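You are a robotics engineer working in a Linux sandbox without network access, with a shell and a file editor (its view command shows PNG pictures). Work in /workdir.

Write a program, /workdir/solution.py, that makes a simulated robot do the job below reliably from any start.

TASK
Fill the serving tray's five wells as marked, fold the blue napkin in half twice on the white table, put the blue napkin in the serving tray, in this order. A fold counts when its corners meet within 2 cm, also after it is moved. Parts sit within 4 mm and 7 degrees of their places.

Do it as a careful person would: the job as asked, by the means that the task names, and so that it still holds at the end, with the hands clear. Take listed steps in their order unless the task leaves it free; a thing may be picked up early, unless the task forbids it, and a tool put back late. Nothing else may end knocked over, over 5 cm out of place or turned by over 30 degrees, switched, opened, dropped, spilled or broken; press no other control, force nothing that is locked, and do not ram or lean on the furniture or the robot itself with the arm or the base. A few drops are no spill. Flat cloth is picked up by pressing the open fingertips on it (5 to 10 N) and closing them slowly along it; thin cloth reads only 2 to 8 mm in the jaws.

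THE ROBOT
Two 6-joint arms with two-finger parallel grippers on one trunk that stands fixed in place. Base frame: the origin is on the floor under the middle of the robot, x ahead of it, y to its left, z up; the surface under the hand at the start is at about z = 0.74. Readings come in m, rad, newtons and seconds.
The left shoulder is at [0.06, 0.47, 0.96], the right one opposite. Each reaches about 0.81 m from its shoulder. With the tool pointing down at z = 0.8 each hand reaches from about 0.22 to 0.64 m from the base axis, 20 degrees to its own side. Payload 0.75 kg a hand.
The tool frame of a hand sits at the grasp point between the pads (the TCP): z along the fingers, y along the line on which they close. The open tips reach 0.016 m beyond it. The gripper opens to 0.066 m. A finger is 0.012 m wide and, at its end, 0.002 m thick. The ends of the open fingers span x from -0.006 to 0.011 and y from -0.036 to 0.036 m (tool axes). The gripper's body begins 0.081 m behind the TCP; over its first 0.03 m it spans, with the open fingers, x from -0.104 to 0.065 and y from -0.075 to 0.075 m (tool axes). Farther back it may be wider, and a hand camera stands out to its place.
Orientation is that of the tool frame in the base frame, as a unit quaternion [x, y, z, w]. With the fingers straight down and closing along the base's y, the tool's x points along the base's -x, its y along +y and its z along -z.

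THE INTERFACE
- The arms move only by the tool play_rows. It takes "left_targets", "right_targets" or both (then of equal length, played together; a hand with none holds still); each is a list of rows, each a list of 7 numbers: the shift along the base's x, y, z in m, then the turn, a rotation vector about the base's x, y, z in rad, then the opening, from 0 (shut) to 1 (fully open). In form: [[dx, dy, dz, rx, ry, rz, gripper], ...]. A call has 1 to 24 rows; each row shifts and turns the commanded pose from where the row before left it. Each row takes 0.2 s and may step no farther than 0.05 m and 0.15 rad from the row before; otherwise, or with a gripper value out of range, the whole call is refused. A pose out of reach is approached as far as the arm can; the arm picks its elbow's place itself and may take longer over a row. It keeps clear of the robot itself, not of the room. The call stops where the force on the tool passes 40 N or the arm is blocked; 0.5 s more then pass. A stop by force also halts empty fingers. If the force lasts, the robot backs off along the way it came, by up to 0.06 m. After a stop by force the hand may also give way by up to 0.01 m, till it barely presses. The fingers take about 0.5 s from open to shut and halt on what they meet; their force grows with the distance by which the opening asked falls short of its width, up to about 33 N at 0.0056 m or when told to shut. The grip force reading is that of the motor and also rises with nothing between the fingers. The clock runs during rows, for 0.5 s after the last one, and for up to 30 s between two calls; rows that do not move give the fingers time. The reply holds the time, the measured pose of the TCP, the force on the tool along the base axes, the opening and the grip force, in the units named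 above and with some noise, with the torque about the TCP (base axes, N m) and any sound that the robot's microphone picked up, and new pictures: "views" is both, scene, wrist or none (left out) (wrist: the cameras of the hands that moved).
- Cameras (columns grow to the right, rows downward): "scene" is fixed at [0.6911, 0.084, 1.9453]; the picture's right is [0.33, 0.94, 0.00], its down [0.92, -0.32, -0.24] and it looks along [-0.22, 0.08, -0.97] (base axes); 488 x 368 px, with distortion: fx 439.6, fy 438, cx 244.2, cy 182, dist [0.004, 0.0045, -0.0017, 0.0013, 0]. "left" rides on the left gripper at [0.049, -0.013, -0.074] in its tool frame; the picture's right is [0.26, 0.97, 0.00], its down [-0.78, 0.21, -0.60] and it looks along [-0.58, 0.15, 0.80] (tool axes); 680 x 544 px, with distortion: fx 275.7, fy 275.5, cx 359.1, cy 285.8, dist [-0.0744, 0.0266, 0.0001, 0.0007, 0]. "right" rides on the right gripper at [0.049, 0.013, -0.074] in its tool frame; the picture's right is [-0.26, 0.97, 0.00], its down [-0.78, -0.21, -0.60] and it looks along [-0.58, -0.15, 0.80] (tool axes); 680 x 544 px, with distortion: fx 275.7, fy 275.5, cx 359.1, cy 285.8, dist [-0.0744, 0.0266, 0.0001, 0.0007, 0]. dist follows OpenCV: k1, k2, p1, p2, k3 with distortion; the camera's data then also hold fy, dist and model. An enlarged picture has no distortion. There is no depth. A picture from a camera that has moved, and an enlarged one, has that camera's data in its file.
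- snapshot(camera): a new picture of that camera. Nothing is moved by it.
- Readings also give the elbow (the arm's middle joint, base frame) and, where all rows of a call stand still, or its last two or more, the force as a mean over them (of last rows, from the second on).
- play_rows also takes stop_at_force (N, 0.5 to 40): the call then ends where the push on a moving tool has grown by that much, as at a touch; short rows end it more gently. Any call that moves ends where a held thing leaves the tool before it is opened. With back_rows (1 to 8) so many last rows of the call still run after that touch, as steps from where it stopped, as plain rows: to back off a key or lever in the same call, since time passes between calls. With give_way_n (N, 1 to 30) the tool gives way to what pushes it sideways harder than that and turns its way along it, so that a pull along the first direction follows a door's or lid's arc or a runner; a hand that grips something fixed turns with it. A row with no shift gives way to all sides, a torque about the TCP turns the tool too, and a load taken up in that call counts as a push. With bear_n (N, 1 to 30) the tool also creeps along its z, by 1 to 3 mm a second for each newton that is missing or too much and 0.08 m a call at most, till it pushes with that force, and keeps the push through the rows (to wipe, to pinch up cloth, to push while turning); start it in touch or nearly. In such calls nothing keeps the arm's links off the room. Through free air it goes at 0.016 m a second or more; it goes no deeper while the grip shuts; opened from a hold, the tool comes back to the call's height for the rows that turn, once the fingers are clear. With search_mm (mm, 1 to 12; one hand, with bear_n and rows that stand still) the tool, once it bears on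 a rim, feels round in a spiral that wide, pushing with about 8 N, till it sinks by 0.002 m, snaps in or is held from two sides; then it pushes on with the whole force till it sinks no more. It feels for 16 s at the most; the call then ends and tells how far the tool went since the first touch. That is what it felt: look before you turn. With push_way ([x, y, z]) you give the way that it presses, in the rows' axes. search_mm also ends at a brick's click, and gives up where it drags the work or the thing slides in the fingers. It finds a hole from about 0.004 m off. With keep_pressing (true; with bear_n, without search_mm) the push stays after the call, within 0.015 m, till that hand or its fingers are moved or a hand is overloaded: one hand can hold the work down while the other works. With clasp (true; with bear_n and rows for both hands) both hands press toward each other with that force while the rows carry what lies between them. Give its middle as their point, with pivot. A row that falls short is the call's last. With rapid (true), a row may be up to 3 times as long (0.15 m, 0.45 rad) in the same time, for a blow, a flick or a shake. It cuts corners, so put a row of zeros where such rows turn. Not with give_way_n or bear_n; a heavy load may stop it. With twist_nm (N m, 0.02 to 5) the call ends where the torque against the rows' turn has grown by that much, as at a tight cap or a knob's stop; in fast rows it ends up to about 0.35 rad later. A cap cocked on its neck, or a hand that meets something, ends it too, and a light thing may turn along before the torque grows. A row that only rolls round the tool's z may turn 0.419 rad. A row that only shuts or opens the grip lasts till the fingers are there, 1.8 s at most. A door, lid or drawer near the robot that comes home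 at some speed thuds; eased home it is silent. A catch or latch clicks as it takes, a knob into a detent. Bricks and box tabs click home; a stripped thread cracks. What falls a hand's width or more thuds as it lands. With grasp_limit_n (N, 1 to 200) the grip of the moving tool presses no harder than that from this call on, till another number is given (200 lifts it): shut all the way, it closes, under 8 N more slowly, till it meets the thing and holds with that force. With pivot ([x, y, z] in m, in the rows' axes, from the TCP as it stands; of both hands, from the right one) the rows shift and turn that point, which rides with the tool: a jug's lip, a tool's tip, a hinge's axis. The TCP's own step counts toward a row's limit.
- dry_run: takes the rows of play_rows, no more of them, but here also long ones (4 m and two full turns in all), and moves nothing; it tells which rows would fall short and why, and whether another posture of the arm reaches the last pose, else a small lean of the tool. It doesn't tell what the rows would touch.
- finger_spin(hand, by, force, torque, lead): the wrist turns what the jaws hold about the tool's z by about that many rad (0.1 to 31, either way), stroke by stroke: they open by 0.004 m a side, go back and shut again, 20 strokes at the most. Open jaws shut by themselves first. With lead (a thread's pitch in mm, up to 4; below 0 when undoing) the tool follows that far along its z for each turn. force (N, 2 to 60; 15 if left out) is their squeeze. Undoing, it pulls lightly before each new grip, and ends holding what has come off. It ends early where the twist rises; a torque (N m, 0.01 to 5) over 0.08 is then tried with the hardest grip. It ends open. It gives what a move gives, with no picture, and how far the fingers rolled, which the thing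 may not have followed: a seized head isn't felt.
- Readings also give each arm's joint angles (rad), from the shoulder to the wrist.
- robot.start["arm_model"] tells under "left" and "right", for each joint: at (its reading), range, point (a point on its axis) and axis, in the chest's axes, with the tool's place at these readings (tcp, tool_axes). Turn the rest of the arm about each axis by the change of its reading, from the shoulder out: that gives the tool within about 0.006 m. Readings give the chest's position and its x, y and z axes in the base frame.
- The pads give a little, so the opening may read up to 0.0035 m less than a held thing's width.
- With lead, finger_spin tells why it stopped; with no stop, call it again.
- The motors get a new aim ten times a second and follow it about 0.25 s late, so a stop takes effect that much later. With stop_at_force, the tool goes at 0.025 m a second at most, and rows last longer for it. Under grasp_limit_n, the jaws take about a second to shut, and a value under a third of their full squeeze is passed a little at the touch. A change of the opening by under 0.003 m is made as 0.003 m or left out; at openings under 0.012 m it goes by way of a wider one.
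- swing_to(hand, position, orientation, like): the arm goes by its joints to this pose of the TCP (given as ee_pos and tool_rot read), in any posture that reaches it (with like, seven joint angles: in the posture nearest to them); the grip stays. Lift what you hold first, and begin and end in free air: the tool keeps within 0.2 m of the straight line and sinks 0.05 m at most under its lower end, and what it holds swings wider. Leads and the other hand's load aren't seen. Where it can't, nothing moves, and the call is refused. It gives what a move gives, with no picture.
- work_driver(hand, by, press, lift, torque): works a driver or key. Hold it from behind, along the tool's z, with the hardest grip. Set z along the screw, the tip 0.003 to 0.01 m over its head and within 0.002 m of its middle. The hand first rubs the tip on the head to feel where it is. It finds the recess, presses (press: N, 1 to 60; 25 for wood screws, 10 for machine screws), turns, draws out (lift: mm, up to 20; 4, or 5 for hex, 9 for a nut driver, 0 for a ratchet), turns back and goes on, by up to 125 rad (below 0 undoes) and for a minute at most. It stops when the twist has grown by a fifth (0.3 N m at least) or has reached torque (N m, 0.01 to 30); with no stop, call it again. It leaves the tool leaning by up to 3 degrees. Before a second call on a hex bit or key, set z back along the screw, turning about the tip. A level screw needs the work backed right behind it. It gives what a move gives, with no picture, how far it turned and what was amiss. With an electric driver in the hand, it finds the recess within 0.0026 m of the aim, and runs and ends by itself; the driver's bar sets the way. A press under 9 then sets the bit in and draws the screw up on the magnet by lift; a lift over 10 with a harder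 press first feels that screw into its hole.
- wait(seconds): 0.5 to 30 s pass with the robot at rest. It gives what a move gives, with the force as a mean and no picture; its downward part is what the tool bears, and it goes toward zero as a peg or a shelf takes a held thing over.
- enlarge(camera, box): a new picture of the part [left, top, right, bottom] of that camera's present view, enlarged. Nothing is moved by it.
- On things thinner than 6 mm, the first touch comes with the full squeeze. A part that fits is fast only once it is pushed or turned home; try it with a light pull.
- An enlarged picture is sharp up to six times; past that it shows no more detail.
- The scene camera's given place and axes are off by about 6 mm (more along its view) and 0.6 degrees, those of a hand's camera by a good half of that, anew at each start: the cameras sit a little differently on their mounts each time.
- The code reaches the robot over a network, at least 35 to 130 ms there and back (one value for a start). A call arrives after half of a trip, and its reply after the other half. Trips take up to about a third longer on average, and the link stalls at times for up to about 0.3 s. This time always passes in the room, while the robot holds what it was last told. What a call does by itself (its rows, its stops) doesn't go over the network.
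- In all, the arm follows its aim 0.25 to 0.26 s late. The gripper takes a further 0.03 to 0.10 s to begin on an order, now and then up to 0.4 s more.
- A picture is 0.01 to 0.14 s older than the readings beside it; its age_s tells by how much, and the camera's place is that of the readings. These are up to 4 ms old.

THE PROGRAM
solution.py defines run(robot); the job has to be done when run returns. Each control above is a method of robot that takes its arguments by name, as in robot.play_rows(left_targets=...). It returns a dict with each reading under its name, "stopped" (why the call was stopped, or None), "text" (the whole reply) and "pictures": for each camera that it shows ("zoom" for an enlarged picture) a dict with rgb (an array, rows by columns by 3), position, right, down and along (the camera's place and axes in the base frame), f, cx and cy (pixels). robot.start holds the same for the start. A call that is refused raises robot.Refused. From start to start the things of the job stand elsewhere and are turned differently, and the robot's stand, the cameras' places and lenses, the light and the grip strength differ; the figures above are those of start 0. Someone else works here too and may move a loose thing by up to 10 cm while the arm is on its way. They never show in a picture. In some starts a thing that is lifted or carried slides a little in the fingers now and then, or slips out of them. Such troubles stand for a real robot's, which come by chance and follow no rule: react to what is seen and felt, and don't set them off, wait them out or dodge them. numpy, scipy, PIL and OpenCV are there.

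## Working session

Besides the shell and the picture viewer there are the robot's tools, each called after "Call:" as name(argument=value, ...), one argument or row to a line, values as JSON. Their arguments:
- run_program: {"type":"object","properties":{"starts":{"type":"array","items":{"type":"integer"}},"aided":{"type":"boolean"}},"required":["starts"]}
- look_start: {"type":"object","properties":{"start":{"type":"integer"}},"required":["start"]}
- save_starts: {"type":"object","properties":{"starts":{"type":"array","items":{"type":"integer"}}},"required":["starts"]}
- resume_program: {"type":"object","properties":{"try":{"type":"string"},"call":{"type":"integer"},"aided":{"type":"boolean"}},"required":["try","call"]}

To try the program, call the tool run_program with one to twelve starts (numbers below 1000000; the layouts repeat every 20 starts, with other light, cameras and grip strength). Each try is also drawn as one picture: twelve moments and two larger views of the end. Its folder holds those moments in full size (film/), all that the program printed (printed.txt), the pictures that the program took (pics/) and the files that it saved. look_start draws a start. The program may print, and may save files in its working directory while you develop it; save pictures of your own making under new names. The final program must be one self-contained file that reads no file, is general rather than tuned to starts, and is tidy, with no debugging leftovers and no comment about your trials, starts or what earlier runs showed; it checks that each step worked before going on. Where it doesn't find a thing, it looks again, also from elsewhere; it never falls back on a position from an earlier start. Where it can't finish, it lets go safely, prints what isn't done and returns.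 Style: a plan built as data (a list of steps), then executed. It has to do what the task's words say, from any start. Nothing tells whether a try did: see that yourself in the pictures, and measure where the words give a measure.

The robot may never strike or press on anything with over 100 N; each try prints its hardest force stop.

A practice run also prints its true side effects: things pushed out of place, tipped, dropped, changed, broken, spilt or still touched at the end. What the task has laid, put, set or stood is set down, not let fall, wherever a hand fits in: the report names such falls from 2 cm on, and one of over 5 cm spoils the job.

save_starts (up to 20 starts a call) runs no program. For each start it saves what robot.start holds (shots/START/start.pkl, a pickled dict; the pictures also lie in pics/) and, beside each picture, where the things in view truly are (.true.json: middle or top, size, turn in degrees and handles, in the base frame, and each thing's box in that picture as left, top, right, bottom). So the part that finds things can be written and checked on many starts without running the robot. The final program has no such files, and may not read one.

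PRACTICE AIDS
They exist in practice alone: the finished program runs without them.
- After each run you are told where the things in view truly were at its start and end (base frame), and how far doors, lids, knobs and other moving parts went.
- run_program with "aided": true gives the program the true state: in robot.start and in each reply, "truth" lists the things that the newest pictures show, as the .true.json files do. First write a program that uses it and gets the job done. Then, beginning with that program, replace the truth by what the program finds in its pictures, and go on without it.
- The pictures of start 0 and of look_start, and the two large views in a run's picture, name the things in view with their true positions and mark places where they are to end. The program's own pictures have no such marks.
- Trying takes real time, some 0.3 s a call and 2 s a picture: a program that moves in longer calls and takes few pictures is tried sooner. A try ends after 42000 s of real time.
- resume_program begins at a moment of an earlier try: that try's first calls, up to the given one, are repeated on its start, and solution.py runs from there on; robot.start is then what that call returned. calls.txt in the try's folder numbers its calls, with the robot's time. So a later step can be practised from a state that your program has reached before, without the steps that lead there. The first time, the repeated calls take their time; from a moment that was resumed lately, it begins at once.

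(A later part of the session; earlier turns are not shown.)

```bash
cd /workdir && cat src/a_geom.py src/b_arm.py
```

```text
"""Fills the serving tray's wells, folds the napkin twice and lays it in the tray."""
import re
from collections import namedtuple
from contextlib import suppress

import cv2
import numpy as np
from scipy import ndimage
from scipy.interpolate import CubicHermiteSpline
from scipy.optimize import least_squares
from scipy.spatial.transform import Rotation

HANDS = ("left", "right")
UP = np.array([0.0, 0.0, 1.0])
TABLE_Z = 0.74


# ---------------------------------------------------------------- geometry

def turn(vector):
    return Rotation.from_rotvec(vector).as_matrix()


def turn_vector(matrix):
    return Rotation.from_matrix(matrix[:3, :3]).as_rotvec()


def pose(position=(0, 0, 0), axes=None):
    result = np.eye(4)
    result[:3, 3] = position
    if axes is not None:
        result[:3, :3] = axes[:3, :3]
    return result


def inverse(frame):
    return pose(-frame[:3, :3].T @ frame[:3, 3], frame[:3, :3].T)


def apply(frame, points):
    return np.asarray(points, float) @ frame[:3, :3].T + frame[:3, 3]


def nudged(frame, step, pivot=None):
    """The frame shifted by step[:3] and turned by step[3:] about the pivot (default: its origin)."""
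    pivot = frame[:3, 3] if pivot is None else pivot
    rotation = turn(step[3:6])
    return pose(pivot + step[:3] + rotation @ (frame[:3, 3] - pivot), rotation @ frame[:3, :3])


def gap(frame, other):
    """The step that takes the frame to the other one."""
    return np.r_[other[:3, 3] - frame[:3, 3], turn_vector(other[:3, :3] @ frame[:3, :3].T)]


def unit(vectors):
    return vectors / (np.linalg.norm(vectors, axis=-1, keepdims=True) + 1e-12)


def heading(vector):
    return np.arctan2(vector[1], vector[0])


def level(angle):
    return np.array([np.cos(angle), np.sin(angle), 0.0])


def wrap(angle):
    return (angle + np.pi) % (2 * np.pi) - np.pi


def pointing_down(yaw, lean=0.0):
    """Tool axes with the hand camera facing along yaw and the fingers leaning that way."""
    return turn(UP * yaw) @ turn([0, -lean, 0]) @ np.diag([-1.0, 1.0, -1.0])


def grid(*axes):
    return np.stack(np.meshgrid(*axes, indexing="ij"), -1).reshape(-1, len(axes))


# ---------------------------------------------------------------- pictures

class View:
    """A picture together with its lens and the place of its camera."""

    def __init__(self, picture):
        self.rgb = np.asarray(picture["rgb"], np.float32)
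        self.size = np.array(self.rgb.shape[1::-1])
        axes = np.stack([picture["right"], picture["down"], picture["along"]], 1)
        self.camera = pose(picture["position"], Rotation.from_matrix(axes).as_matrix())
        self.focal = np.array([picture["f"], picture.get("fy", picture["f"])])
        self.middle = np.array([picture["cx"], picture["cy"]])
        self.dist = np.array(picture.get("dist", np.zeros(5)), float)
        self.hidden = np.zeros(self.rgb.shape[:2], np.uint8)
        self.white = np.percentile(self.rgb[::4, ::4, 1], 95)
        self._blurred = {}

    def project(self, points, camera=None):
        local = apply(inverse(self.camera if camera is None else camera), points)
        return self.pixels(local)

    def pixels(self, local):
        depth = np.maximum(local[..., 2], 0.3 * np.linalg.norm(local, axis=-1))
        x, y = local[..., 0] / depth, local[..., 1] / depth
        k1, k2, p1, p2, k3 = self.dist
        r = x * x + y * y
        gain = 1 + r * (k1 + r * (k2 + r * k3))
        bent = np.stack([x * gain + 2 * p1 * x * y + p2 * (r + 2 * x * x),
                         y * gain + p1 * (r + 2 * y * y) + 2 * p2 * x * y], -1)
        return bent * self.focal + self.middle

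    def on_plane(self, pixels, height, camera=None):
        camera = self.camera if camera is None else camera
        flat = (np.asarray(pixels, float).reshape(-1, 1, 2) - self.middle) / self.focal
        flat = cv2.undistortPoints(flat, np.eye(3), self.dist).reshape(-1, 2)
        rays = np.c_[flat, np.ones(len(flat))] @ camera[:3, :3].T
        return camera[:3, 3] + rays * ((height - camera[2, 3]) / rays[:, 2:])

    def sees(self, pixels, margin=3):
        inside = ((pixels > margin) & (pixels < self.size - 1 - margin)).all(-1)
        index = np.clip(pixels, 0, self.size - 1).astype(int)
        return inside & (self.hidden[index[..., 1], index[..., 0]] == 0)

    def colour(self, pixels, blur=0.7):
        if blur not in self._blurred:
            self._blurred[blur] = cv2.GaussianBlur(self.rgb, (0, 0), blur)
        return sample(self._blurred[blur], pixels)


def sample(image, pixels):
    """The image's values at these pixel positions, interpolated."""
    flat = np.asarray(pixels, np.float32).reshape(-1, 2)
    padded = np.pad(flat, ((0, -len(flat) % 1024 or 1024 * (len(flat) == 0)), (0, 0))).reshape(-1, 1024, 2)
    values = cv2.remap(image, padded, None, cv2.INTER_LINEAR, borderMode=cv2.BORDER_REPLICATE)
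    return values.reshape(-1, *image.shape[2:])[:len(flat)].reshape(*np.shape(pixels)[:-1], *image.shape[2:])


class Edges:
    """Points on a thing's edges, each with its direction and its look.

    A look is the change of log colour from the edge's left to its right, then the least brightness of its lighter
    side as a share of the picture's white.
    """

    def __init__(self, points=(), tangents=(), looks=()):
        self.points, self.tangents = np.reshape(points, (-1, 3)), np.reshape(tangents, (-1, 3))
        self.looks = np.reshape(looks, (-1, 4))

    def __len__(self):
        return len(self.points)

    def __add__(self, other):
        return Edges(np.r_[self.points, other.points], np.r_[self.tangents, other.tangents],
                     np.r_[self.looks, other.looks])

    def __getitem__(self, index):
        return Edges(self.points[index], self.tangents[index], self.looks[index])

    def moved(self, frame):
        return Edges(apply(frame, self.points), self.tangents @ frame[:3, :3].T, self.looks)

    @staticmethod
    def line(start, end, look, count):
        start, end = np.array(start, float), np.array(end, float)
        shares = (np.arange(count)[:, None] + 1) / (count + 1)
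        return Edges(start + shares * (end - start), [unit(end - start)] * count, [look] * count)

    @staticmethod
    def circle(middle, radius, look, count):
        angles = np.arange(count) * 2 * np.pi / count
        radial = np.stack([np.cos(angles), np.sin(angles), 0 * angles], 1)
        return Edges(middle + radius * radial, np.cross(UP, radial), [look] * count)

    def in_picture(self, view, camera):
        """Pixel positions, and the unit normals that point to each edge's right."""
        pixels = view.project(self.points, camera)
        along = unit(view.project(self.points + 1e-4 * self.tangents, camera) - pixels)
        return pixels, np.stack([-along[:, 1], along[:, 0]], 1)


def likeness(view, left, right, looks):
    """Near 1 where the colours left and right of an edge have the expected look, 0 or less where they don't."""
    seen, expected = np.log((right + 8) / (left + 8)), looks[..., :3]
    dot = np.einsum("...i,...i", seen, expected)
    power = (expected ** 2).sum(-1)
    astray = np.maximum(np.einsum("...i,...i", seen, seen) - dot ** 2 / power, 0) / power
    score = np.clip(dot / power, -0.3, 1.0) - 1.5 * np.minimum(np.sqrt(astray), 0.4) * (dot > 0)
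    light = np.maximum(left[..., 1], right[..., 1]) >= looks[..., 3] * view.white
    return np.where(light, score, np.minimum(score, 0))


def locate_edges(view, edges, camera, radius):
    """Where each edge lies in the picture, sought along its normal; also which were in view and which were found."""
    pixels, normals = edges.in_picture(view, camera)
    offsets = np.arange(-radius - 2, radius + 2.01, 0.5)
    colours = view.colour(pixels[:, None] + normals[:, None] * offsets[:, None])
    score = likeness(view, colours[:, :-8], colours[:, 8:], edges.looks[:, None])
    slope = np.maximum(((colours[:, 6:-2] - colours[:, 2:-6]) * unit(edges.looks[:, None, :3])).sum(-1), 0)
    offsets = offsets[4:-4]
    merit = np.maximum(score, 0) * np.sqrt(slope) * np.exp(-0.5 * (offsets / (radius + 1)) ** 2)
    best = merit.argmax(1)
    near = slope * (abs(offsets - offsets[best][:, None]) <= 2)
    weights = np.maximum(near - 0.6 * near.max(1, keepdims=True), 0) + 1e-9 * (offsets == offsets[best][:, None])
    shift = (weights * offsets).sum(1) / weights.sum(1)
    visible = view.sees(pixels + 3 * normals) & view.sees(pixels - 3 * normals)
    found = visible & (score[np.arange(len(best)), best] > 0.25) & (abs(shift) < radius - 0.25)
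    return pixels + normals * shift[:, None], normals, visible, found


class Fit:
    """Parameters refined till a model's edges lie on those of a picture.

    edges_at(parameters) gives the edges and camera_at(parameters) the camera's pose among them. The parameters are
    scaled so that each is expected to be about 1 or less, and are held toward zero by that much.
    """

    def __init__(self, view, edges_at, camera_at, guess, radii=(8, 5, 3, 3)):
        x = np.array(guess, float)
        for radius in radii:
            targets, normals, visible, found = locate_edges(view, edges_at(x), camera_at(x), radius)

            def misfit(y):
                return ((view.project(edges_at(y).points, camera_at(y)) - targets) * normals).sum(1)[found]

            errors = misfit(x)
            slopes = np.stack([(misfit(x + 1e-3 * row) - errors) * 1e3 for row in np.eye(len(x))], 1)
            for _ in range(4):
                weights = 1 / (1 + (errors / (0.25 * radius)) ** 2) / 1.5 ** 2
                normal = slopes.T @ (slopes * weights[:, None]) + np.eye(len(x))
                x -= np.linalg.solve(normal, slopes.T @ (weights * errors) + x)
                errors = misfit(x)
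        self.x, self.covariance = x, np.linalg.inv(normal)
        self.count = int((abs(errors) < 1.2).sum())
        self.share = self.count / max(visible.sum(), 1)


def best_camera(view, edges, camera, pivot, steps, width):
    """Of the camera's poses after these steps about the pivot, the one under which the edges match best."""
    edges = edges[view.sees(view.project(edges.points, camera), -20)]
    if len(edges) < 10:
        return camera
    edges = edges[::len(edges) // 200 + 1]
    _, normals = edges.in_picture(view, camera)
    scores = []
    for chunk in np.array_split(steps, len(steps) // 400 + 1):
        turns = Rotation.from_rotvec(chunk[:, 3:]).as_matrix()
        places = pivot + chunk[:, :3] + turns @ (camera[:3, 3] - pivot)
        pixels = view.pixels((edges.points - places[:, None]) @ (turns @ camera[:3, :3]))
        left, right = (view.colour(pixels + side * width * normals, width / 2) for side in (-1, 1))
        scores.append((likeness(view, left, right, edges.looks) * view.sees(pixels)).sum(1))
    return nudged(camera, steps[np.concatenate(scores).argmax()], pivot)


# ---------------------------------------------------------------- the arms

FULL_OPENING = 0.066
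TIP = np.array([0.0035, 0.0, 0.016])
FINGER_OUTLINE = np.array([[0.01593, 0.01748, -0.02], [0.00856, 0.0005, 0.01757],
                           [-0.00134, 0.00007, 0.01647], [-0.02433, 0.00638, -0.048]])
FINGER_LOOK = (1.0, 0.9, 0.9, 0.0)
MOVING_JOINTS = [0, 1, 3, 4, 5, 6]
LONGEST_SPAN = 0.586


class Trouble(Exception):
    """A step did not work out."""


def finger_outlines(width):
    return [(FINGER_OUTLINE + [0, width / 2, 0]) * [1, side, 1] for side in (-1, 1)]


def finger_edges(width):
    edges = Edges()
    for outline in finger_outlines(width):
        for index, count in enumerate((14, 5, 20)):
            ends = outline[index:index + 2]
            edges += Edges.line(*(ends if outline[0, 1] > 0 else ends[::-1]), FINGER_LOOK, count)
    return edges


class Arm:
    """One arm: its kinematics, and what the pictures have shown of how its tool truly lies.

    The error of the readings is put down to offsets of the six joints, of the tool on the wrist, and of the whole arm
    in the scene camera's frame. Each fitted hand picture refines these offsets.
    """

    SPREAD = np.r_[0.012, 0.012, 0.015, 0.03, 0.025, 0.04, [0.001] * 3, 0.004, 0.004, 0.01, 0.015, 0.015, 0.002, 0.012]
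    UNEXPLAINED = np.r_[[0.001] * 3, [0.003] * 3]

    def __init__(self, name, start):
        self.name, self.hand = name, 1 if name == "right" else -1
        model = start["arm_model"][name]
        chest = pose(start["chest position"], np.array(start["chest axes"]).T)
        self.joint_points = apply(chest, np.array(model["point"])[MOVING_JOINTS])
        self.joint_axes = unit(np.array(model["axis"])[MOVING_JOINTS] @ chest[:3, :3].T)
        self.rest_angles = np.array(model["at"])[MOVING_JOINTS]
        self.limits = np.array(model["range"])[MOVING_JOINTS]
        self.rest_tool = chest @ pose(model["tcp"], Rotation.from_matrix(np.array(model["tool_axes"]).T).as_matrix())
        self.shoulder = self.joint_points[1]
        self.wrist = apply(inverse(self.rest_tool), self.joint_points[4])
        self.offsets = np.zeros(len(self.SPREAD))
        self.covariance = np.diag(self.SPREAD ** 2)
        self.extra = np.zeros(6)
        self.read(start)
        self.senses = np.zeros(6)
        self.restart(nudged(self.reading, 0.85 * self.lead(self.angles)))
        self.opening = min(self.width, FULL_OPENING)
        self.mount = inverse(self.reading) @ View(start["pictures"][name]).camera
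        self.mount_share = 0.5

    def read(self, reply):
        name = self.name
        self.reading = pose(reply[name + "_ee_pos"], Rotation.from_quat(reply[name + "_tool_rot"]).as_matrix())
        self.angles = np.array(reply[name + "_joint angles"])[MOVING_JOINTS]
        self.width = reply[name + "_width"]
        self.force = np.array(reply.get(name + "_mean force", reply[name + "_contact_force"]))
        self.torque = np.array(reply[name + "_wrist_torque"])

    def restart(self, command):
        """Takes note that the robot holds this command and has come to rest."""
        self.command, self.aim, self.trim = command, self.reading, np.zeros(6)

    def correct(self):
        """Takes what the arm has fallen short of its aim as something to make up for in the next short moves."""
        self.trim, self.aim = self.trim + gap(self.reading, self.aim), self.reading

    def lead(self, angles):
        """How far the command has to be ahead of the reading to make up for weight and for the joints' friction."""
        tool, slopes = self.kinematics(angles)
        lever = -slopes[2] - np.cross(slopes[3:].T, tool[:3, :3] @ self.wrist)[:, 2]
        sag = [0, 3.02 * lever[1] - 0.23, 0.98 * lever[2] + 0.21, 0, 0.04 - 2.24 * slopes[2, 4], 0]
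        slack = np.array([0.25, 0.03 + 1.46 * lever[1], 0.47, 0.12, 0.08, 0.32])
        return slopes @ np.radians(0.9 * slack * self.senses - sag)

    def rows(self, plan, plain):
        """The rows of play_rows for a list of readings with their openings, and the command after each of them.

        Plain rows keep the lead as it is. A row that moves the fingers gets a small shift, or it would wait for them.
< truncated lines 341-393 >
...np.linalg.solve(moves.T @ moves + 1e-5 * np.eye(3), moves.T @ (target - apply(tool, point)))
        return self.kinematics(angles)[0]

    def wrist_way(self, angles, wrist_angles, tips):
        """Readings that take the fingertips through these points while the wrist's joints turn evenly to these angles."""
        angles, way = angles.copy(), []
        for tip, wrist in zip(tips, np.linspace(angles[3:], wrist_angles, len(tips) + 1)[1:]):
            angles[3:] = wrist
            way.append(self.bring(angles, [0, 1, 2], TIP, tip))
        return way

    def span(self, tool):
        """How far the arm is stretched; a wrist below the shoulder counts for more, as the shoulder nears its stop."""
        reach = apply(tool, self.wrist) - self.shoulder - self.shift
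        return np.linalg.norm(reach) + 0.28 * max(0.0, -reach[2])

    @property
    def shift(self):
        """Where the base's origin lies by the scene camera's reckoning."""
        return self.offsets[12:15]

    def bearing(self, point):
        return heading(point - self.shoulder)

    def reaches(self, tool, spare=0.0):
        if self.span(tool) > LONGEST_SPAN - spare:
            return False
        angles = self.angles_for(self.reading_for(tool))
        return bool((angles > self.limits[:, 0] + 0.12).all() and (angles < self.limits[:, 1] - 0.12).all())

    def leaning(self, tool, axis=None, spare=0.0):
        """This pose, leant about the fingertips (and about the axis, if given) just enough to be in reach."""
        tip = apply(tool, TIP)
        axis = np.cross(UP, level(self.bearing(tip))) if axis is None else axis
        options = [nudged(tool, np.r_[0, 0, 0, axis * angle * way], tip)
                   for angle in np.arange(0, 1.0, 0.01) for way in (1, -1)]
        fitting = [option for option in options if self.span(option) <= LONGEST_SPAN - spare]
        return fitting[0] if fitting else min(options, key=self.span)

    def effects(self, reading, angles):
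        """How each of the offsets shifts and turns the tool."""
        axes = np.kron(np.eye(2), reading[:3, :3])
        about_up = np.r_[np.cross(UP, reading[:3, 3] - [0.5, 0.1, 0]), UP]
        return np.c_[self.kinematics(angles)[1], axes, np.eye(6)[:, :3], about_up]

    @property
    def tool(self):
        """Where the tool truly is."""
        return nudged(self.reading, self.effects(self.reading, self.angles) @ self.offsets + self.extra)

    @property
    def aim_tool(self):
        """Where the tool would truly be, had it reached its aim."""
        return nudged(self.tool, gap(self.reading, self.aim))

    def reading_for(self, tool, wrist=None):
        """The reading at which the tool truly has this pose."""
        error = self.effects(tool, self.angles_for(tool, wrist)) @ self.offsets + self.extra
        return nudged(tool, -error)

    def find_mount(self, view):
        """Finds where the hand camera sits on the tool from the outline of the fingers."""
        edges = finger_edges(self.width)
        across, along = np.arange(-0.010, 0.0101, 0.0014), np.arange(-0.018, 0.0181, 0.003)
        shifts = grid(across, across, along) @ self.mount[:3, :3].T
        rough = best_camera(view, edges, self.mount, np.zeros(3), np.c_[shifts, 0 * shifts], 4)
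        spread = np.r_[[0.006] * 3, [0.005] * 3]
        fit = Fit(view, lambda x: edges, lambda x: nudged(self.mount, x * spread), gap(self.mount, rough) / spread)
        if fit.share > self.mount_share and fit.count > 40:
            self.mount, self.mount_share = nudged(self.mount, fit.x * spread), fit.share

    def view(self, picture):
        """A hand picture with the camera's true pose as far as known, and the fingers marked as hiding the rest."""
        view = View(picture)
        if self.mount_share < 0.75 and self.width > 0.06:
            self.find_mount(view)
        view.camera = self.tool @ self.mount
        for back, tip, far_tip, root in finger_outlines(self.width):
            outline = np.r_[np.linspace(tip + 1.8 * (back - tip), tip, 8),
                            np.linspace(far_tip, far_tip + 1.3 * (root - far_tip), 8)]
            pixels = view.project(outline, self.mount)
            border = view.size[0] * (tip[1] > 0)
            rest = [[pixels[-1, 0], 2 * view.size[1]], [border, 2 * view.size[1]], [border, pixels[0, 1]]]
            cv2.fillPoly(view.hidden, [np.r_[pixels, rest].astype(np.int32)], 1)
        view.hidden = cv2.dilate(view.hidden, np.ones((5, 5)))
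        return view

    def take_bearings(self, view, edges_from, loose=0.0):
        """Refines the offsets from known edges in a hand picture; edges_from(eye) gives those seen from there.

        The thing with these edges may have slid by about the distance loose. Returns how it has moved, or None if
        the edges are not found.
        """
        effects = self.effects(self.reading, self.angles)
        root = np.linalg.cholesky(self.covariance)
        expected = effects @ self.offsets
        tool = nudged(self.reading, expected)
        slides = loose * np.eye(6)[:, [0, 1, 5]] * [1, 1, 3]
        steps = np.c_[effects @ root, np.diag(self.UNEXPLAINED), slides]
        camera, guess = tool @ self.mount, np.zeros(steps.shape[1])
        edges = edges_from(camera[:3, 3])
        doubt = np.linalg.norm(steps, axis=1)
        rough = camera
        if doubt[3:].max() > 0.02 or doubt[:3].max() > 0.006:
            shifts, turns = np.arange(-0.036, 0.0361, 0.006), np.arange(-0.12, 0.121, 0.03)
            rough = best_camera(view, edges, camera, tool[:3, 3], grid(shifts, shifts, [0], [0], [0], turns), 5)
        if doubt[3:].max() > 0.012 or doubt[:3].max() > 0.003:
            shifts, turns = np.array([-0.005, 0, 0.005]), np.arange(-0.03, 0.031, 0.015)
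            rough = best_camera(view, edges, rough, tool[:3, 3], grid(shifts, shifts, shifts, turns, turns, turns), 3)
            guess = np.linalg.pinv(steps) @ gap(tool, rough @ inverse(self.mount))
        fit = Fit(view, lambda x: edges, lambda x: nudged(self.reading, expected + steps @ x) @ self.mount, guess)
        note("bearings", self.name, fit.count, round(fit.share, 2), round(np.linalg.norm(fit.x), 1), 1e3 * (steps @ fit.x), 1e3 * fit.x[-3:] * loose)
        if fit.count < 25 or fit.share < (0.3 if np.linalg.norm(fit.x) < 2 else 0.55) or np.linalg.norm(fit.x) > 6:
            return None
        size = len(self.offsets)
        self.offsets = self.offsets + root @ fit.x[:size]
        self.covariance = root @ fit.covariance[:size, :size] @ root.T + np.diag((0.01 * self.SPREAD) ** 2)
        self.extra = self.UNEXPLAINED * fit.x[size:size + 6]
        view.camera = self.tool @ self.mount
        return nudged(np.eye(4), -slides @ fit.x[-3:], self.tool[:3, 3])


def between(start, end, share):
    return nudged(start, share * gap(start, end))


def straight(start, end, step):
    """Poses from after start up to end, no farther apart than step."""
    way = gap(start, end)
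    count = int(max(1, np.ceil(np.linalg.norm(way[:3]) / step), np.ceil(np.linalg.norm(way[3:]) / 0.14)))
    return [nudged(start, way * (index + 1) / count) for index in range(count)]


def raised(tool, height):
    return pose(tool[:3, 3] + UP * height, tool)


def tip_at(point, axes):
    """The tool pose that puts the middle between the fingertips at this point."""
    return pose(point - axes[:3, :3] @ TIP, axes)


class Body:
    """The robot: moves its arms to true poses and takes its pictures."""

    def __init__(self, robot):
        self.robot = robot
        self.arms = {name: Arm(name, robot.start) for name in HANDS}
        self.left, self.right = self.arms["left"], self.arms["right"]
        self.overview = View(robot.start["pictures"]["scene"])
        self.scene_shift = np.zeros(3)
        self.pictures = {}
        for arm in self.arms.values():
            arm.view(robot.start["pictures"][arm.name])

    def play(self, ways, openings=None, **options):
        """Plays a list of readings for each arm, a row each; returns why the arms stopped early, if they did.

        An arm's opening is one number, reached gradually, or a list with one for each row. Where an arm falls a
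        little short of a row, the remaining rows are played all the same.
        """
        count = max(len(way) for way in ways.values())
        plans = {}
        for arm, way in ways.items():
            opening = (openings or {}).get(arm, arm.opening)
            widths = opening if np.ndim(opening) else np.linspace(arm.opening, opening, count + 1)[1:]
            plans[arm] = list(zip(way + way[-1:] * (count - len(way)), widths))
        done = 0
        while done < count:
            last = min(done + 24, count)
            parts = {arm: arm.rows(plan[done:last], "bear_n" in options) for arm, plan in plans.items()}
            reply = self.robot.play_rows(**{arm.name + "_targets": rows for arm, (rows, _) in parts.items()},
                                         **{key: options[key] for key in options if last == count or key != "views"})
            short = re.search(r"out of reach.*?row (\d+)", reply["text"])
            played = int(short.group(1)) if short else last - done
            done += played
            self.pictures = reply["pictures"]
            for arm in self.arms.values():
                arm.read(reply)
            for arm, plan in plans.items():
                (arm.aim, arm.opening), arm.command = plan[done - 1], parts[arm][1][played - 1]
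            trace(self, reply, plans)
            astray = max(np.linalg.norm(gap(arm.reading, arm.aim)[:3]) for arm in plans)
            for arm in plans:
                if reply["stopped"] or "bear_n" in options or f"{arm.name} hand out of" in reply["text"]:
                    arm.restart(arm.reading)
            if reply["stopped"]:
                return reply["stopped"]
            if short and astray > 0.04:
                raise Trouble("a pose is out of the arm's reach")
        return None

    def route(self, arm, tools, step):
        """Readings that lead through these true poses; a wide turn goes the way round that the wrist allows."""
        way = [arm.aim]
        for tool in tools:
            ends = way[-1], arm.reading_for(tool)
            angles = [arm.angles_for(end) for end in ends]
            stages = int(abs(angles[1][5] - angles[0][5]) // 1.8) * 2
            for share in np.arange(1, stages) / max(stages, 1):
                turned = arm.kinematics(angles[0] + share * (angles[1] - angles[0]))[0]
                way += straight(way[-1], pose(between(*ends, share)[:3, 3], turned), step)
            way += straight(way[-1], ends[1], step)
        return way[1:]

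    def move(self, goals, openings=None, step=0.04, rest=0, **options):
        """Moves each arm through its true pose or list of them; the arms start together."""
        ways = {arm: self.route(arm, goal if isinstance(goal, list) else [goal], step) for arm, goal in goals.items()}
        return self.play({arm: way + way[-1:] * rest for arm, way in ways.items()}, openings, **options)

    def glide(self, arm, tools, step, **options):
        """Moves through true poses near the straight wrist, in more rows where the joints have to turn fast."""
        coarse = [arm.aim] + self.route(arm, tools, step)
        changes = abs(np.diff([arm.angles_for(tool) for tool in coarse], axis=0)).max(1)
        way = [between(start, end, share) for start, end, change in zip(coarse, coarse[1:], changes)
               for share in np.linspace(0, 1, int(min(5, change // 0.22 + 1)) + 1)[1:]]
        stopped = self.play({arm: way + way[-1:]}, **options)
        arm.correct()
        return stopped

    def swing(self, arm, reading, wrist):
        """Goes by the joints to a reading, with the wrist bent down (1) or up (-1)."""
        angles = arm.angles_for(reading, wrist)
        arm.senses = np.clip(arm.senses + (angles - arm.angles) / 0.001, -1, 1)
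        command = nudged(reading, arm.lead(angles))
        reply = self.robot.swing_to(hand=arm.name, position=command[:3, 3].tolist(),
                                    orientation=Rotation.from_matrix(command[:3, :3]).as_quat().tolist(),
                                    like=np.insert(angles, 2, 0.0).tolist())
        self.pictures = {}
        arm.read(reply)
        arm.aim = reading
        trace(self, reply, [arm])
        arm.restart(arm.reading if reply["stopped"] else command)
        if reply["stopped"] or arm.angles[4] * wrist < 0:
            raise Trouble("the wrist did not turn over")

    def grip(self, openings, rows=1, **options):
        return self.play({arm: [arm.aim] * rows for arm in openings}, openings, **options)

    def travel(self, goals, openings=None, **options):
        """Moves through free air and notes how far each arm fell short."""
        stopped = self.move(goals, openings, rest=1, **options)
        if stopped:
            raise Trouble(f"an arm was stopped on its way ({stopped})")
        for arm in goals:
            arm.correct()

    def ease(self, arm, point, target, step=0.006, **options):
        """Brings a point of the tool's frame to a target near by, with the shoulder's lift and the wrist alone.

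        The tool tilts a little, but no stiff joint has to turn back against its friction.
        """
        angles, start, shift = arm.angles_for(arm.aim), apply(arm.aim, point), target - apply(arm.aim_tool, point)
        shares = np.linspace(0, 1, int(np.linalg.norm(shift) / step) + 2)[1:]
        way = [arm.bring(angles, [1, 3, 4], point, start + share * shift) for share in shares]
        stopped = self.play({arm: way + way[-1:]}, **options)
        arm.correct()
        return stopped

    def settle(self, goals, within=0.0015, tries=3):
        """Brings the arms to their true poses despite the joints' friction."""
        for _ in range(tries):
            self.travel(goals)
            goals = {arm: goal for arm, goal in goals.items() if np.linalg.norm(gap(arm.tool, goal)[:3]) > within}
            if not goals:
                break

    def hand_view(self, arm):
        """What the hand camera shows now."""
        if arm.name not in self.pictures:
            self.pictures.update(self.robot.snapshot(camera=arm.name)["pictures"])
        return arm.view(self.pictures[arm.name])

    def scene_view(self, points=None):
        """A new picture from the scene camera, enlarged round the points if there are any."""
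        if points is None:
            view = View(self.robot.snapshot(camera="scene")["pictures"]["scene"])
        else:
            pixels = self.overview.project(points)
            low = np.clip(pixels.min(0), 0, self.overview.size - 20)
            high = np.clip(pixels.max(0), low + 20, self.overview.size)
            view = View(self.robot.enlarge(camera="scene", box=[int(v) for v in (*low, *high)])["pictures"]["zoom"])
        view.camera[:3, 3] += self.scene_shift
        return view
```

```bash
cd /workdir && cat src/g_carry.py src/z_dev.py dev/e22.py dev/e23.py; cat dev/t46.py
```

```text
# ---------------------------------------------------------------- laying the napkin in the tray

SPINE_HOLD, TOWED_LENGTH = 0.04, 0.135


def towing(start, end):
    """Frames for a hand that tows a flat thing from lying behind the frame start to lying behind the frame end."""
    tails = [apply(start, -TOWED_LENGTH * Y), apply(end, -(TOWED_LENGTH + 0.06) * Y)]
    length = np.linalg.norm(tails[1] - tails[0])
    curve = CubicHermiteSpline([0, length], tails, [start[:3, 1], end[:3, 1]])
    frames = [flat(curve(way), heading(curve(way, 1)) - np.pi / 2) @ pose(TOWED_LENGTH * Y) for way in np.arange(0.006, length, 0.012)]
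    return frames + straight(frames[-1], end, 0.012)


def towing_heights(tray, frames):
    """How high the napkin's leading edge has to be at each frame to pass over the rim and the parts."""
    ways = np.r_[0, np.cumsum(np.linalg.norm(np.diff([frame[:3, 3] for frame in frames], axis=0), axis=1))]
    needs = np.full(len(frames), 0.062)
    for index, frame in enumerate(frames):
        for part in tray.tops:
            aside, ahead, height = apply(inverse(frame), tray.top(part)[:3, 3])
            if abs(aside) < 0.095 + part.radius and abs(ahead) < 0.025 + part.radius:
                needs[index] = max(needs[index], height + 0.04)
    heights = (needs - 0.7 * abs(ways - ways[:, None])).max(1)
    return np.minimum(heights, np.minimum(0.035 + 1.2 * ways, FLOOR_TOP + 0.012 + 0.9 * (ways[-1] - ways)))


def bay_frame(tray):
    """The frame of the napkin's place in the tray, with y along the side of the tray that runs to the left."""
    middle, yaw = apply(tray.frame, BAY_MIDDLE), heading(tray.frame[:3, 0])
    frame = flat(middle, wrap(4 * yaw) / 4)
    if tray.frame[:3, 1] @ frame[:3, 1] < -0.7:
        return flat(middle + 0.035 * tray.frame[:3, 0], wrap(4 * yaw) / 4)
    return frame


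def lay_in_tray(body, tray, weave):
    """Nips the folded napkin by its spine, lifts that over the rim and tows the rest after it into the tray."""
    arm = body.left
    for attempt in range(3):
        tray.survey(body)
        square = see_square(body, weave, 0.0); spread("before carry", weave.frame)
        frame, sides = square.box(); note("stack", ints(frame[:2, 3]), ints(sides), np.degrees(heading(frame[:3, 0])))
        ahead = -weave.frame[:3, 1]
        anchor = square.border(frame[:3, 3], ahead, 0.03) - (V["spine"] + 0.005 * attempt) * ahead
        hold = nip(anchor, ahead, min(FULL_OPENING, V["spine"] + 0.018 + 0.003 * attempt), astride(arm, anchor, heading(ahead) - np.pi / 2, 0).tool, V["tilt"], V["lag"])
        if pinch(body, square.edges[(square.edges.points - anchor) @ ahead < -0.01], {arm: hold}, 4, 0.022):
            break
    else:
        raise Trouble("the folded napkin is not caught")
    start = flat(apply(arm.tool, TIP), heading(ahead) - np.pi / 2)
    frames = towing(start, bay_frame(tray) @ pose(Y * ((anchor - frame[:3, 3]) @ ahead + V["more"])))
    tools = [arm.leaning(tip_at(apply(each, UP * height), each @ pose(axes=pointing_down(0))), spare=0.008)
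             for each, height in zip(frames, towing_heights(tray, frames))]
    note("room", round(1e3 * min(tray.clearance(apply(tool, hand_points(0))) for tool in tools[:-3])), ints(towing_heights(tray, frames)))
    tools = [raised(arm.tool, 0.02)] + tools
    for way in np.array_split(np.arange(len(tools)), 4):
        body.travel({arm: [tools[index] for index in way]}, step=0.02, views="both"); spread("towing")
        check_hold([arm])
    let_go(body, arm, frames[-1][:3, 1], 0.04)


def check_tray(body, tray, weave):
    """Looks whether the parts are still in their wells and the napkin lies flat within the rim."""
    tray.survey(body)
    square = see_square(body, weave, FLOOR_TOP); spread("END", weave.frame)
    local = apply(inverse(tray.frame), square.outline) - BAY_MIDDLE
    say("FINAL seated", len(tray.seated), "margins", ints(BAY_HALF + local.min(0)[:2]), ints(BAY_HALF - local.max(0)[:2]), "sides", ints(square.box()[1]))
    if len(tray.seated) < len(PARTS):
        raise Trouble("a part has left its well")
    if (abs(local[:, :2]) - BAY_HALF).max() > 0.015:
        raise Trouble("the napkin lies over the tray's rim")


# ---------------------------------------------------------------- the plan

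Step = namedtuple("Step", "what action things")


def make_plan():
    weave = Weave()
    return [Step("find the tray and its parts", get_bearings, ()),
            *[Step(f"stand the {part.name} in its well", fill_well, (part,)) for part in PARTS],
            Step("fold the napkin in half", fold_once, (weave,)),
            Step("take the folded napkin's open corner", take_open_corner, (weave,)),
            Step("fold the napkin in half again", fold_again, (weave,)),
            Step("lay the napkin in the tray", lay_in_tray, (weave,)),
            Step("check the filled tray", check_tray, (weave,))]


def stand_down(body):
    """Sets down what the hands hold, lets go, and takes them away."""
    holders = {arm: 0.0 for arm in body.arms.values() if arm.opening == 0 and arm.width > THINNEST_HOLD}
    for _ in range(3 if holders else 0):
        body.grip(holders, rows=24, bear_n=2, push_way=DOWN)
    for arm in holders:
        body.grip({arm: min(FULL_OPENING, arm.width + 0.02)}, rows=4)
        body.move({arm: raised(arm.tool, 0.1)}, step=0.02)


def run(robot):
    body, tray, plan = Body(robot), Tray(), make_plan()
    for index, step in enumerate(plan):
        try:
            step.action(body, tray, *step.things)
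        except (Trouble, robot.Refused) as trouble:
            print(f"Stopped: {trouble}.\nNot done: {'; '.join(each.what for each in plan[index:])}.")
            with suppress(Trouble, robot.Refused):
                stand_down(body)
            return
        print(f"Done: {step.what}.")


# ---- development aids
import time, os, pickle
np.set_printoptions(precision=1, suppress=True, linewidth=200)
T0 = time.time()
CALLS = [0]
TRUTH = {}
LOG = open("log.txt", "w") if "runs" in os.getcwd() else None
def say(*a): print(*a, file=LOG, flush=True)
def note(*a): say("   ", *a)
def trace(body, reply, plans):
    odd = [l for l in reply["text"].split("\n") if not l.startswith(("left_", "right_", "chest", "t:")) and "joints allow" not in l]
    o = f'[{CALLS[0]}] t={reply["t"]:.1f} ({time.time()-T0:.0f})'
    for arm in plans: o += f' | {arm.name[0]} {1e3*arm.tool[:3,3]} e{1e3*gap(arm.aim,arm.reading)[:3]} F{arm.force.round()} w{1e3*arm.width:.1f}'
    say(o, *odd, reply["stopped"] or "")
class Spy:
    def __init__(s, robot):
        s._r = robot; s.start = robot.start; s.Refused = robot.Refused; s.log = [("start", {}, robot.start)]; s._see(robot.start)
    def _see(s, r):
        seen = set()
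        for t in r.get("truth") or []:
            if t["name"] not in seen: TRUTH[t["name"]] = t; seen.add(t["name"])
    def __getattr__(s, name):
        def call(**k):
            r = getattr(s._r, name)(**k); CALLS[0] += 1; s._see(r)
            if LOG: pickle.dump((name, k, {a: b for a, b in r.items() if a != "pictures"}), open("calls.pkl", "ab"))
            return r
        return call
def keep(kind, view, part, top, across=None, path="kept.pkl"):
    if LOG or path != "kept.pkl": pickle.dump(dict(kind=kind, call=CALLS[0], part=part.name, camera=view.camera.copy(), top=top, across=across, hidden=cv2.imencode(".png", view.hidden)[1], truth=next((t for n, t in TRUTH.items() if part.name in n and "label" not in n and "well" not in n and "tilt" in t), None)), open(path, "ab"))
def nap(tag=""):
    t = TRUTH.get("blue napkin")
    if t is None: return
    c = np.array(t["own_corners"]); d = lambda i, j: round(1e3 * np.linalg.norm(c[i] - c[j]))
    say("    NAPKIN", tag, (1e3 * c).round().astype(int).tolist(), t["top_z"], t["lies_open"], "d03 d12 d01 d23 d02 d13", d(0, 3), d(1, 2), d(0, 1), d(2, 3), d(0, 2), d(1, 3)); return c
def start_number():
    import re
    return int(re.search(r"start(\d+)", os.getcwd()).group(1))
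V = {}
SEEN = [np.eye(3)[:2]]
def corners(): return np.array(TRUTH["blue napkin"]["own_corners"])
def seen_corners():
    c = corners(); return np.c_[np.c_[c[:, :2], np.ones(4)] @ SEEN[0].T, c[:, 2]]
def similar(a, b):
    a, b = a @ [1, 1j], b @ [1, 1j]; k = np.vdot(a - a.mean(), b - b.mean()) / np.vdot(a - a.mean(), a - a.mean()); t = b.mean() - k * a.mean()
    return np.array([[k.real, -k.imag, t.real], [k.imag, k.real, t.imag]])
def map_truth(weave):
    if not TRUTH: return
    seen = weave.at(HALF_SIDE * np.array([-1, -1, 1, 1]), HALF_SIDE * np.array([1, -1, -1, 1]))[:, :2]
    SEEN[0] = similar(corners()[:, :2], seen)
    note("truth map residual", 1e3 * (seen_corners()[:, :2] - seen).ravel())
def ints(x): return np.round(1e3 * np.asarray(x)).astype(int).tolist()
def state(tag, arm, goal, frame):
    if not TRUTH: return
    axes = frame[:3, :3].T
    say("AT", tag, "tip off", ints(axes @ (lower_tip(arm) - goal)), "corners from goal", ints((seen_corners() - on_table(goal)) @ axes.T), "top", TRUTH["blue napkin"]["top_z"], "w", round(1e3 * arm.width, 1))
def spread(tag, frame=np.eye(4)):
    if not TRUTH: return
    c = seen_corners(); w = np.linalg.norm(c[:, None] - c, axis=2).max()
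    say("SPREAD", tag, round(1e3 * w), ints((c - on_table(c[1:3].mean(0))) @ frame[:3, :3]), "at", ints(c[1:3].mean(0)[:2]), "top", TRUTH["blue napkin"]["top_z"], TRUTH["blue napkin"]["lies_open"])
def hands(body):
    B = np.r_[HAND_BOXES, [[[-0.027, -0.06, -0.068], [0.027, 0.06, -0.04]]]]; P = np.concatenate([grid(*np.linspace(lo, hi, 5).T) for lo, hi in B]); a, b = body.left.tool, body.right.tool
    note("hands", round(1e3 * min(box_distance(apply(inverse(a) @ b, P), B), box_distance(apply(inverse(b) @ a, P), B))), ints(apply(b, TIP) - apply(a, TIP)), np.degrees(body.left.angles[3:]).round(), np.degrees(body.right.angles[3:]).round())
def run(robot):
    try: trial(robot)
    except Trouble as t: say("TROUBLE", t)
    except Exception:
        import traceback; say("CRASH", traceback.format_exc())
        if LOG is None: raise
class Keeper(pickle.Pickler):
    def persistent_id(s, o):
        if isinstance(o, Spy): return "robot"
        if isinstance(o, Part): return "part:" + o.name
        if isinstance(o, type) and globals().get(o.__name__) is o and o.__module__ == Part.__module__: return "class:" + o.__name__
def checkpoint(path, index, body, tray, weave):
    body.overview._blurred = {}
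    with open(path, "wb") as f: Keeper(f).dump((index, body, tray, weave, SEEN[0], CALLS[0], dict(TRUTH)))
def restore(path, spy):
    class Loader(pickle.Unpickler):
        def persistent_load(s, p):
            return spy if p == "robot" else next(x for x in PARTS if x.name == p[5:]) if p.startswith("part:") else globals()[p[6:]]
    index, body, tray, weave, SEEN[0], CALLS[0], truth = Loader(open(path, "rb")).load()
    TRUTH.update(truth)
    return index, body, tray, weave
def drive(robot, variant, skip=lambda step: False):
    """The whole plan, or a queued job (dev/jobs/START_*.json: run, call, V, do) from a checkpoint."""
    import glob, json
    s = start_number(); spy = Spy(robot); plan = make_plan(); first = 0; job = None
    V.update(json.load(open("/workdir/dev/V.json")))
    if robot.start["t"] > 0:
        for f in sorted(glob.glob(f"/workdir/dev/jobs/{s}_*.json")):
            try: os.rename(f, f + ".taken"); job = json.load(open(f + ".taken")); break
            except OSError: pass
        first, body, tray, weave = restore(f"/workdir/runs/{job['run']}_start{s}/ck_{job['call']}.pkl", spy)
        plan = [step._replace(things=(weave,)) if step.things and isinstance(step.things[0], Weave) else step for step in plan]
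        V.update(job["V"]); say("JOB", job)
        if job.get("do"): return globals()[job["do"]](body, tray, weave)
    else:
        if LOG: pickle.dump(robot.start, open("start.pkl", "wb"))
        body, tray, weave = Body(spy), Tray(), plan[-1].things[0]; V.update(variant(s))
    say("VARIANT", V)
    for index, step in list(enumerate(plan))[first:(job or {}).get("until")]:
        if not job and skip(step): continue
        say("STEP", step.what, CALLS[0])
        if LOG and not job: checkpoint(f"ck_{CALLS[0]}.pkl", index, body, tray, weave)
        try: step.action(body, tray, *step.things)
        except Trouble as t:
            if step.action is not fill_well: raise
            say("TROUBLE", t)
    say("DONE")
def nip_trial(body, tray, weave):
    V["depths"] = V["depths"][:V.get("tries", 1)]
    try: take_closed_corner(body, weave); print("CAUGHT", round(1e3 * body.right.width, 1))
    except Trouble as t: print("MISSED", t)
def trial(robot): drive(robot, lambda s: {})
LAYS = {"B": [[[[0.138, 0.156], [0.04, 0.088]], 0.015], [[[0.0, 0.05]], 0.005], [[[-0.002, 0.03], [0.0, 0.014]], 0]]}
def trial(robot): drive(robot, lambda s: {"lay": LAYS["B"]}, lambda step: step.action in (fill_well, lay_in_tray, check_tray))
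import re,glob,sys
import numpy as np
np.set_printoptions(linewidth=200)
for run in sys.argv[1:]:
  for d in sorted(glob.glob(f'/workdir/runs/{run}_start*'),key=lambda x:int(x.split('start')[-1])):
    t=open(d+'/log.txt').read()
    def at(tag):
        m=re.search(rf'AT {tag} tip off (\[.*?\]) corners from goal (\[\[.*?\]\])',t); return m and (np.array(eval(m.group(1))),np.array(eval(m.group(2))))
    lo=re.search(r'SPREAD left off (\d+) (\[\[.*?\]\]) at (\[.*?\])',t); end=re.search(r'SPREAD END (\d+) (\[\[.*?\]\])',t)
    if not lo or not at('half'): continue
    b=[at(k)[1][1:3,1].mean() for k in('drawn','half','laid')]
    op=[np.array(eval(x)) for x in re.findall(r'NAPKIN opened (\[\[.*?\]\])',t[t.index('AT laid'):t.index('SPREAD left off')])]
    c=np.array(eval(lo.group(2)))
    print(d[-11:],'held',re.search(r'held (\[.*?\])',t).group(1),'bottom',np.round(b).astype(int),'tip',at('laid')[0][1:],'laid c0 c3',at('laid')[1][[0,3],1:].ravel(),'open c0 c3',(op[1][[0,3]]-op[1][1:3].mean(0))[:,1:].ravel().round().astype(int),'off',c[[0,3],1],'end',-np.array(eval(end.group(2)))[[0,3],1] if end else '')
```

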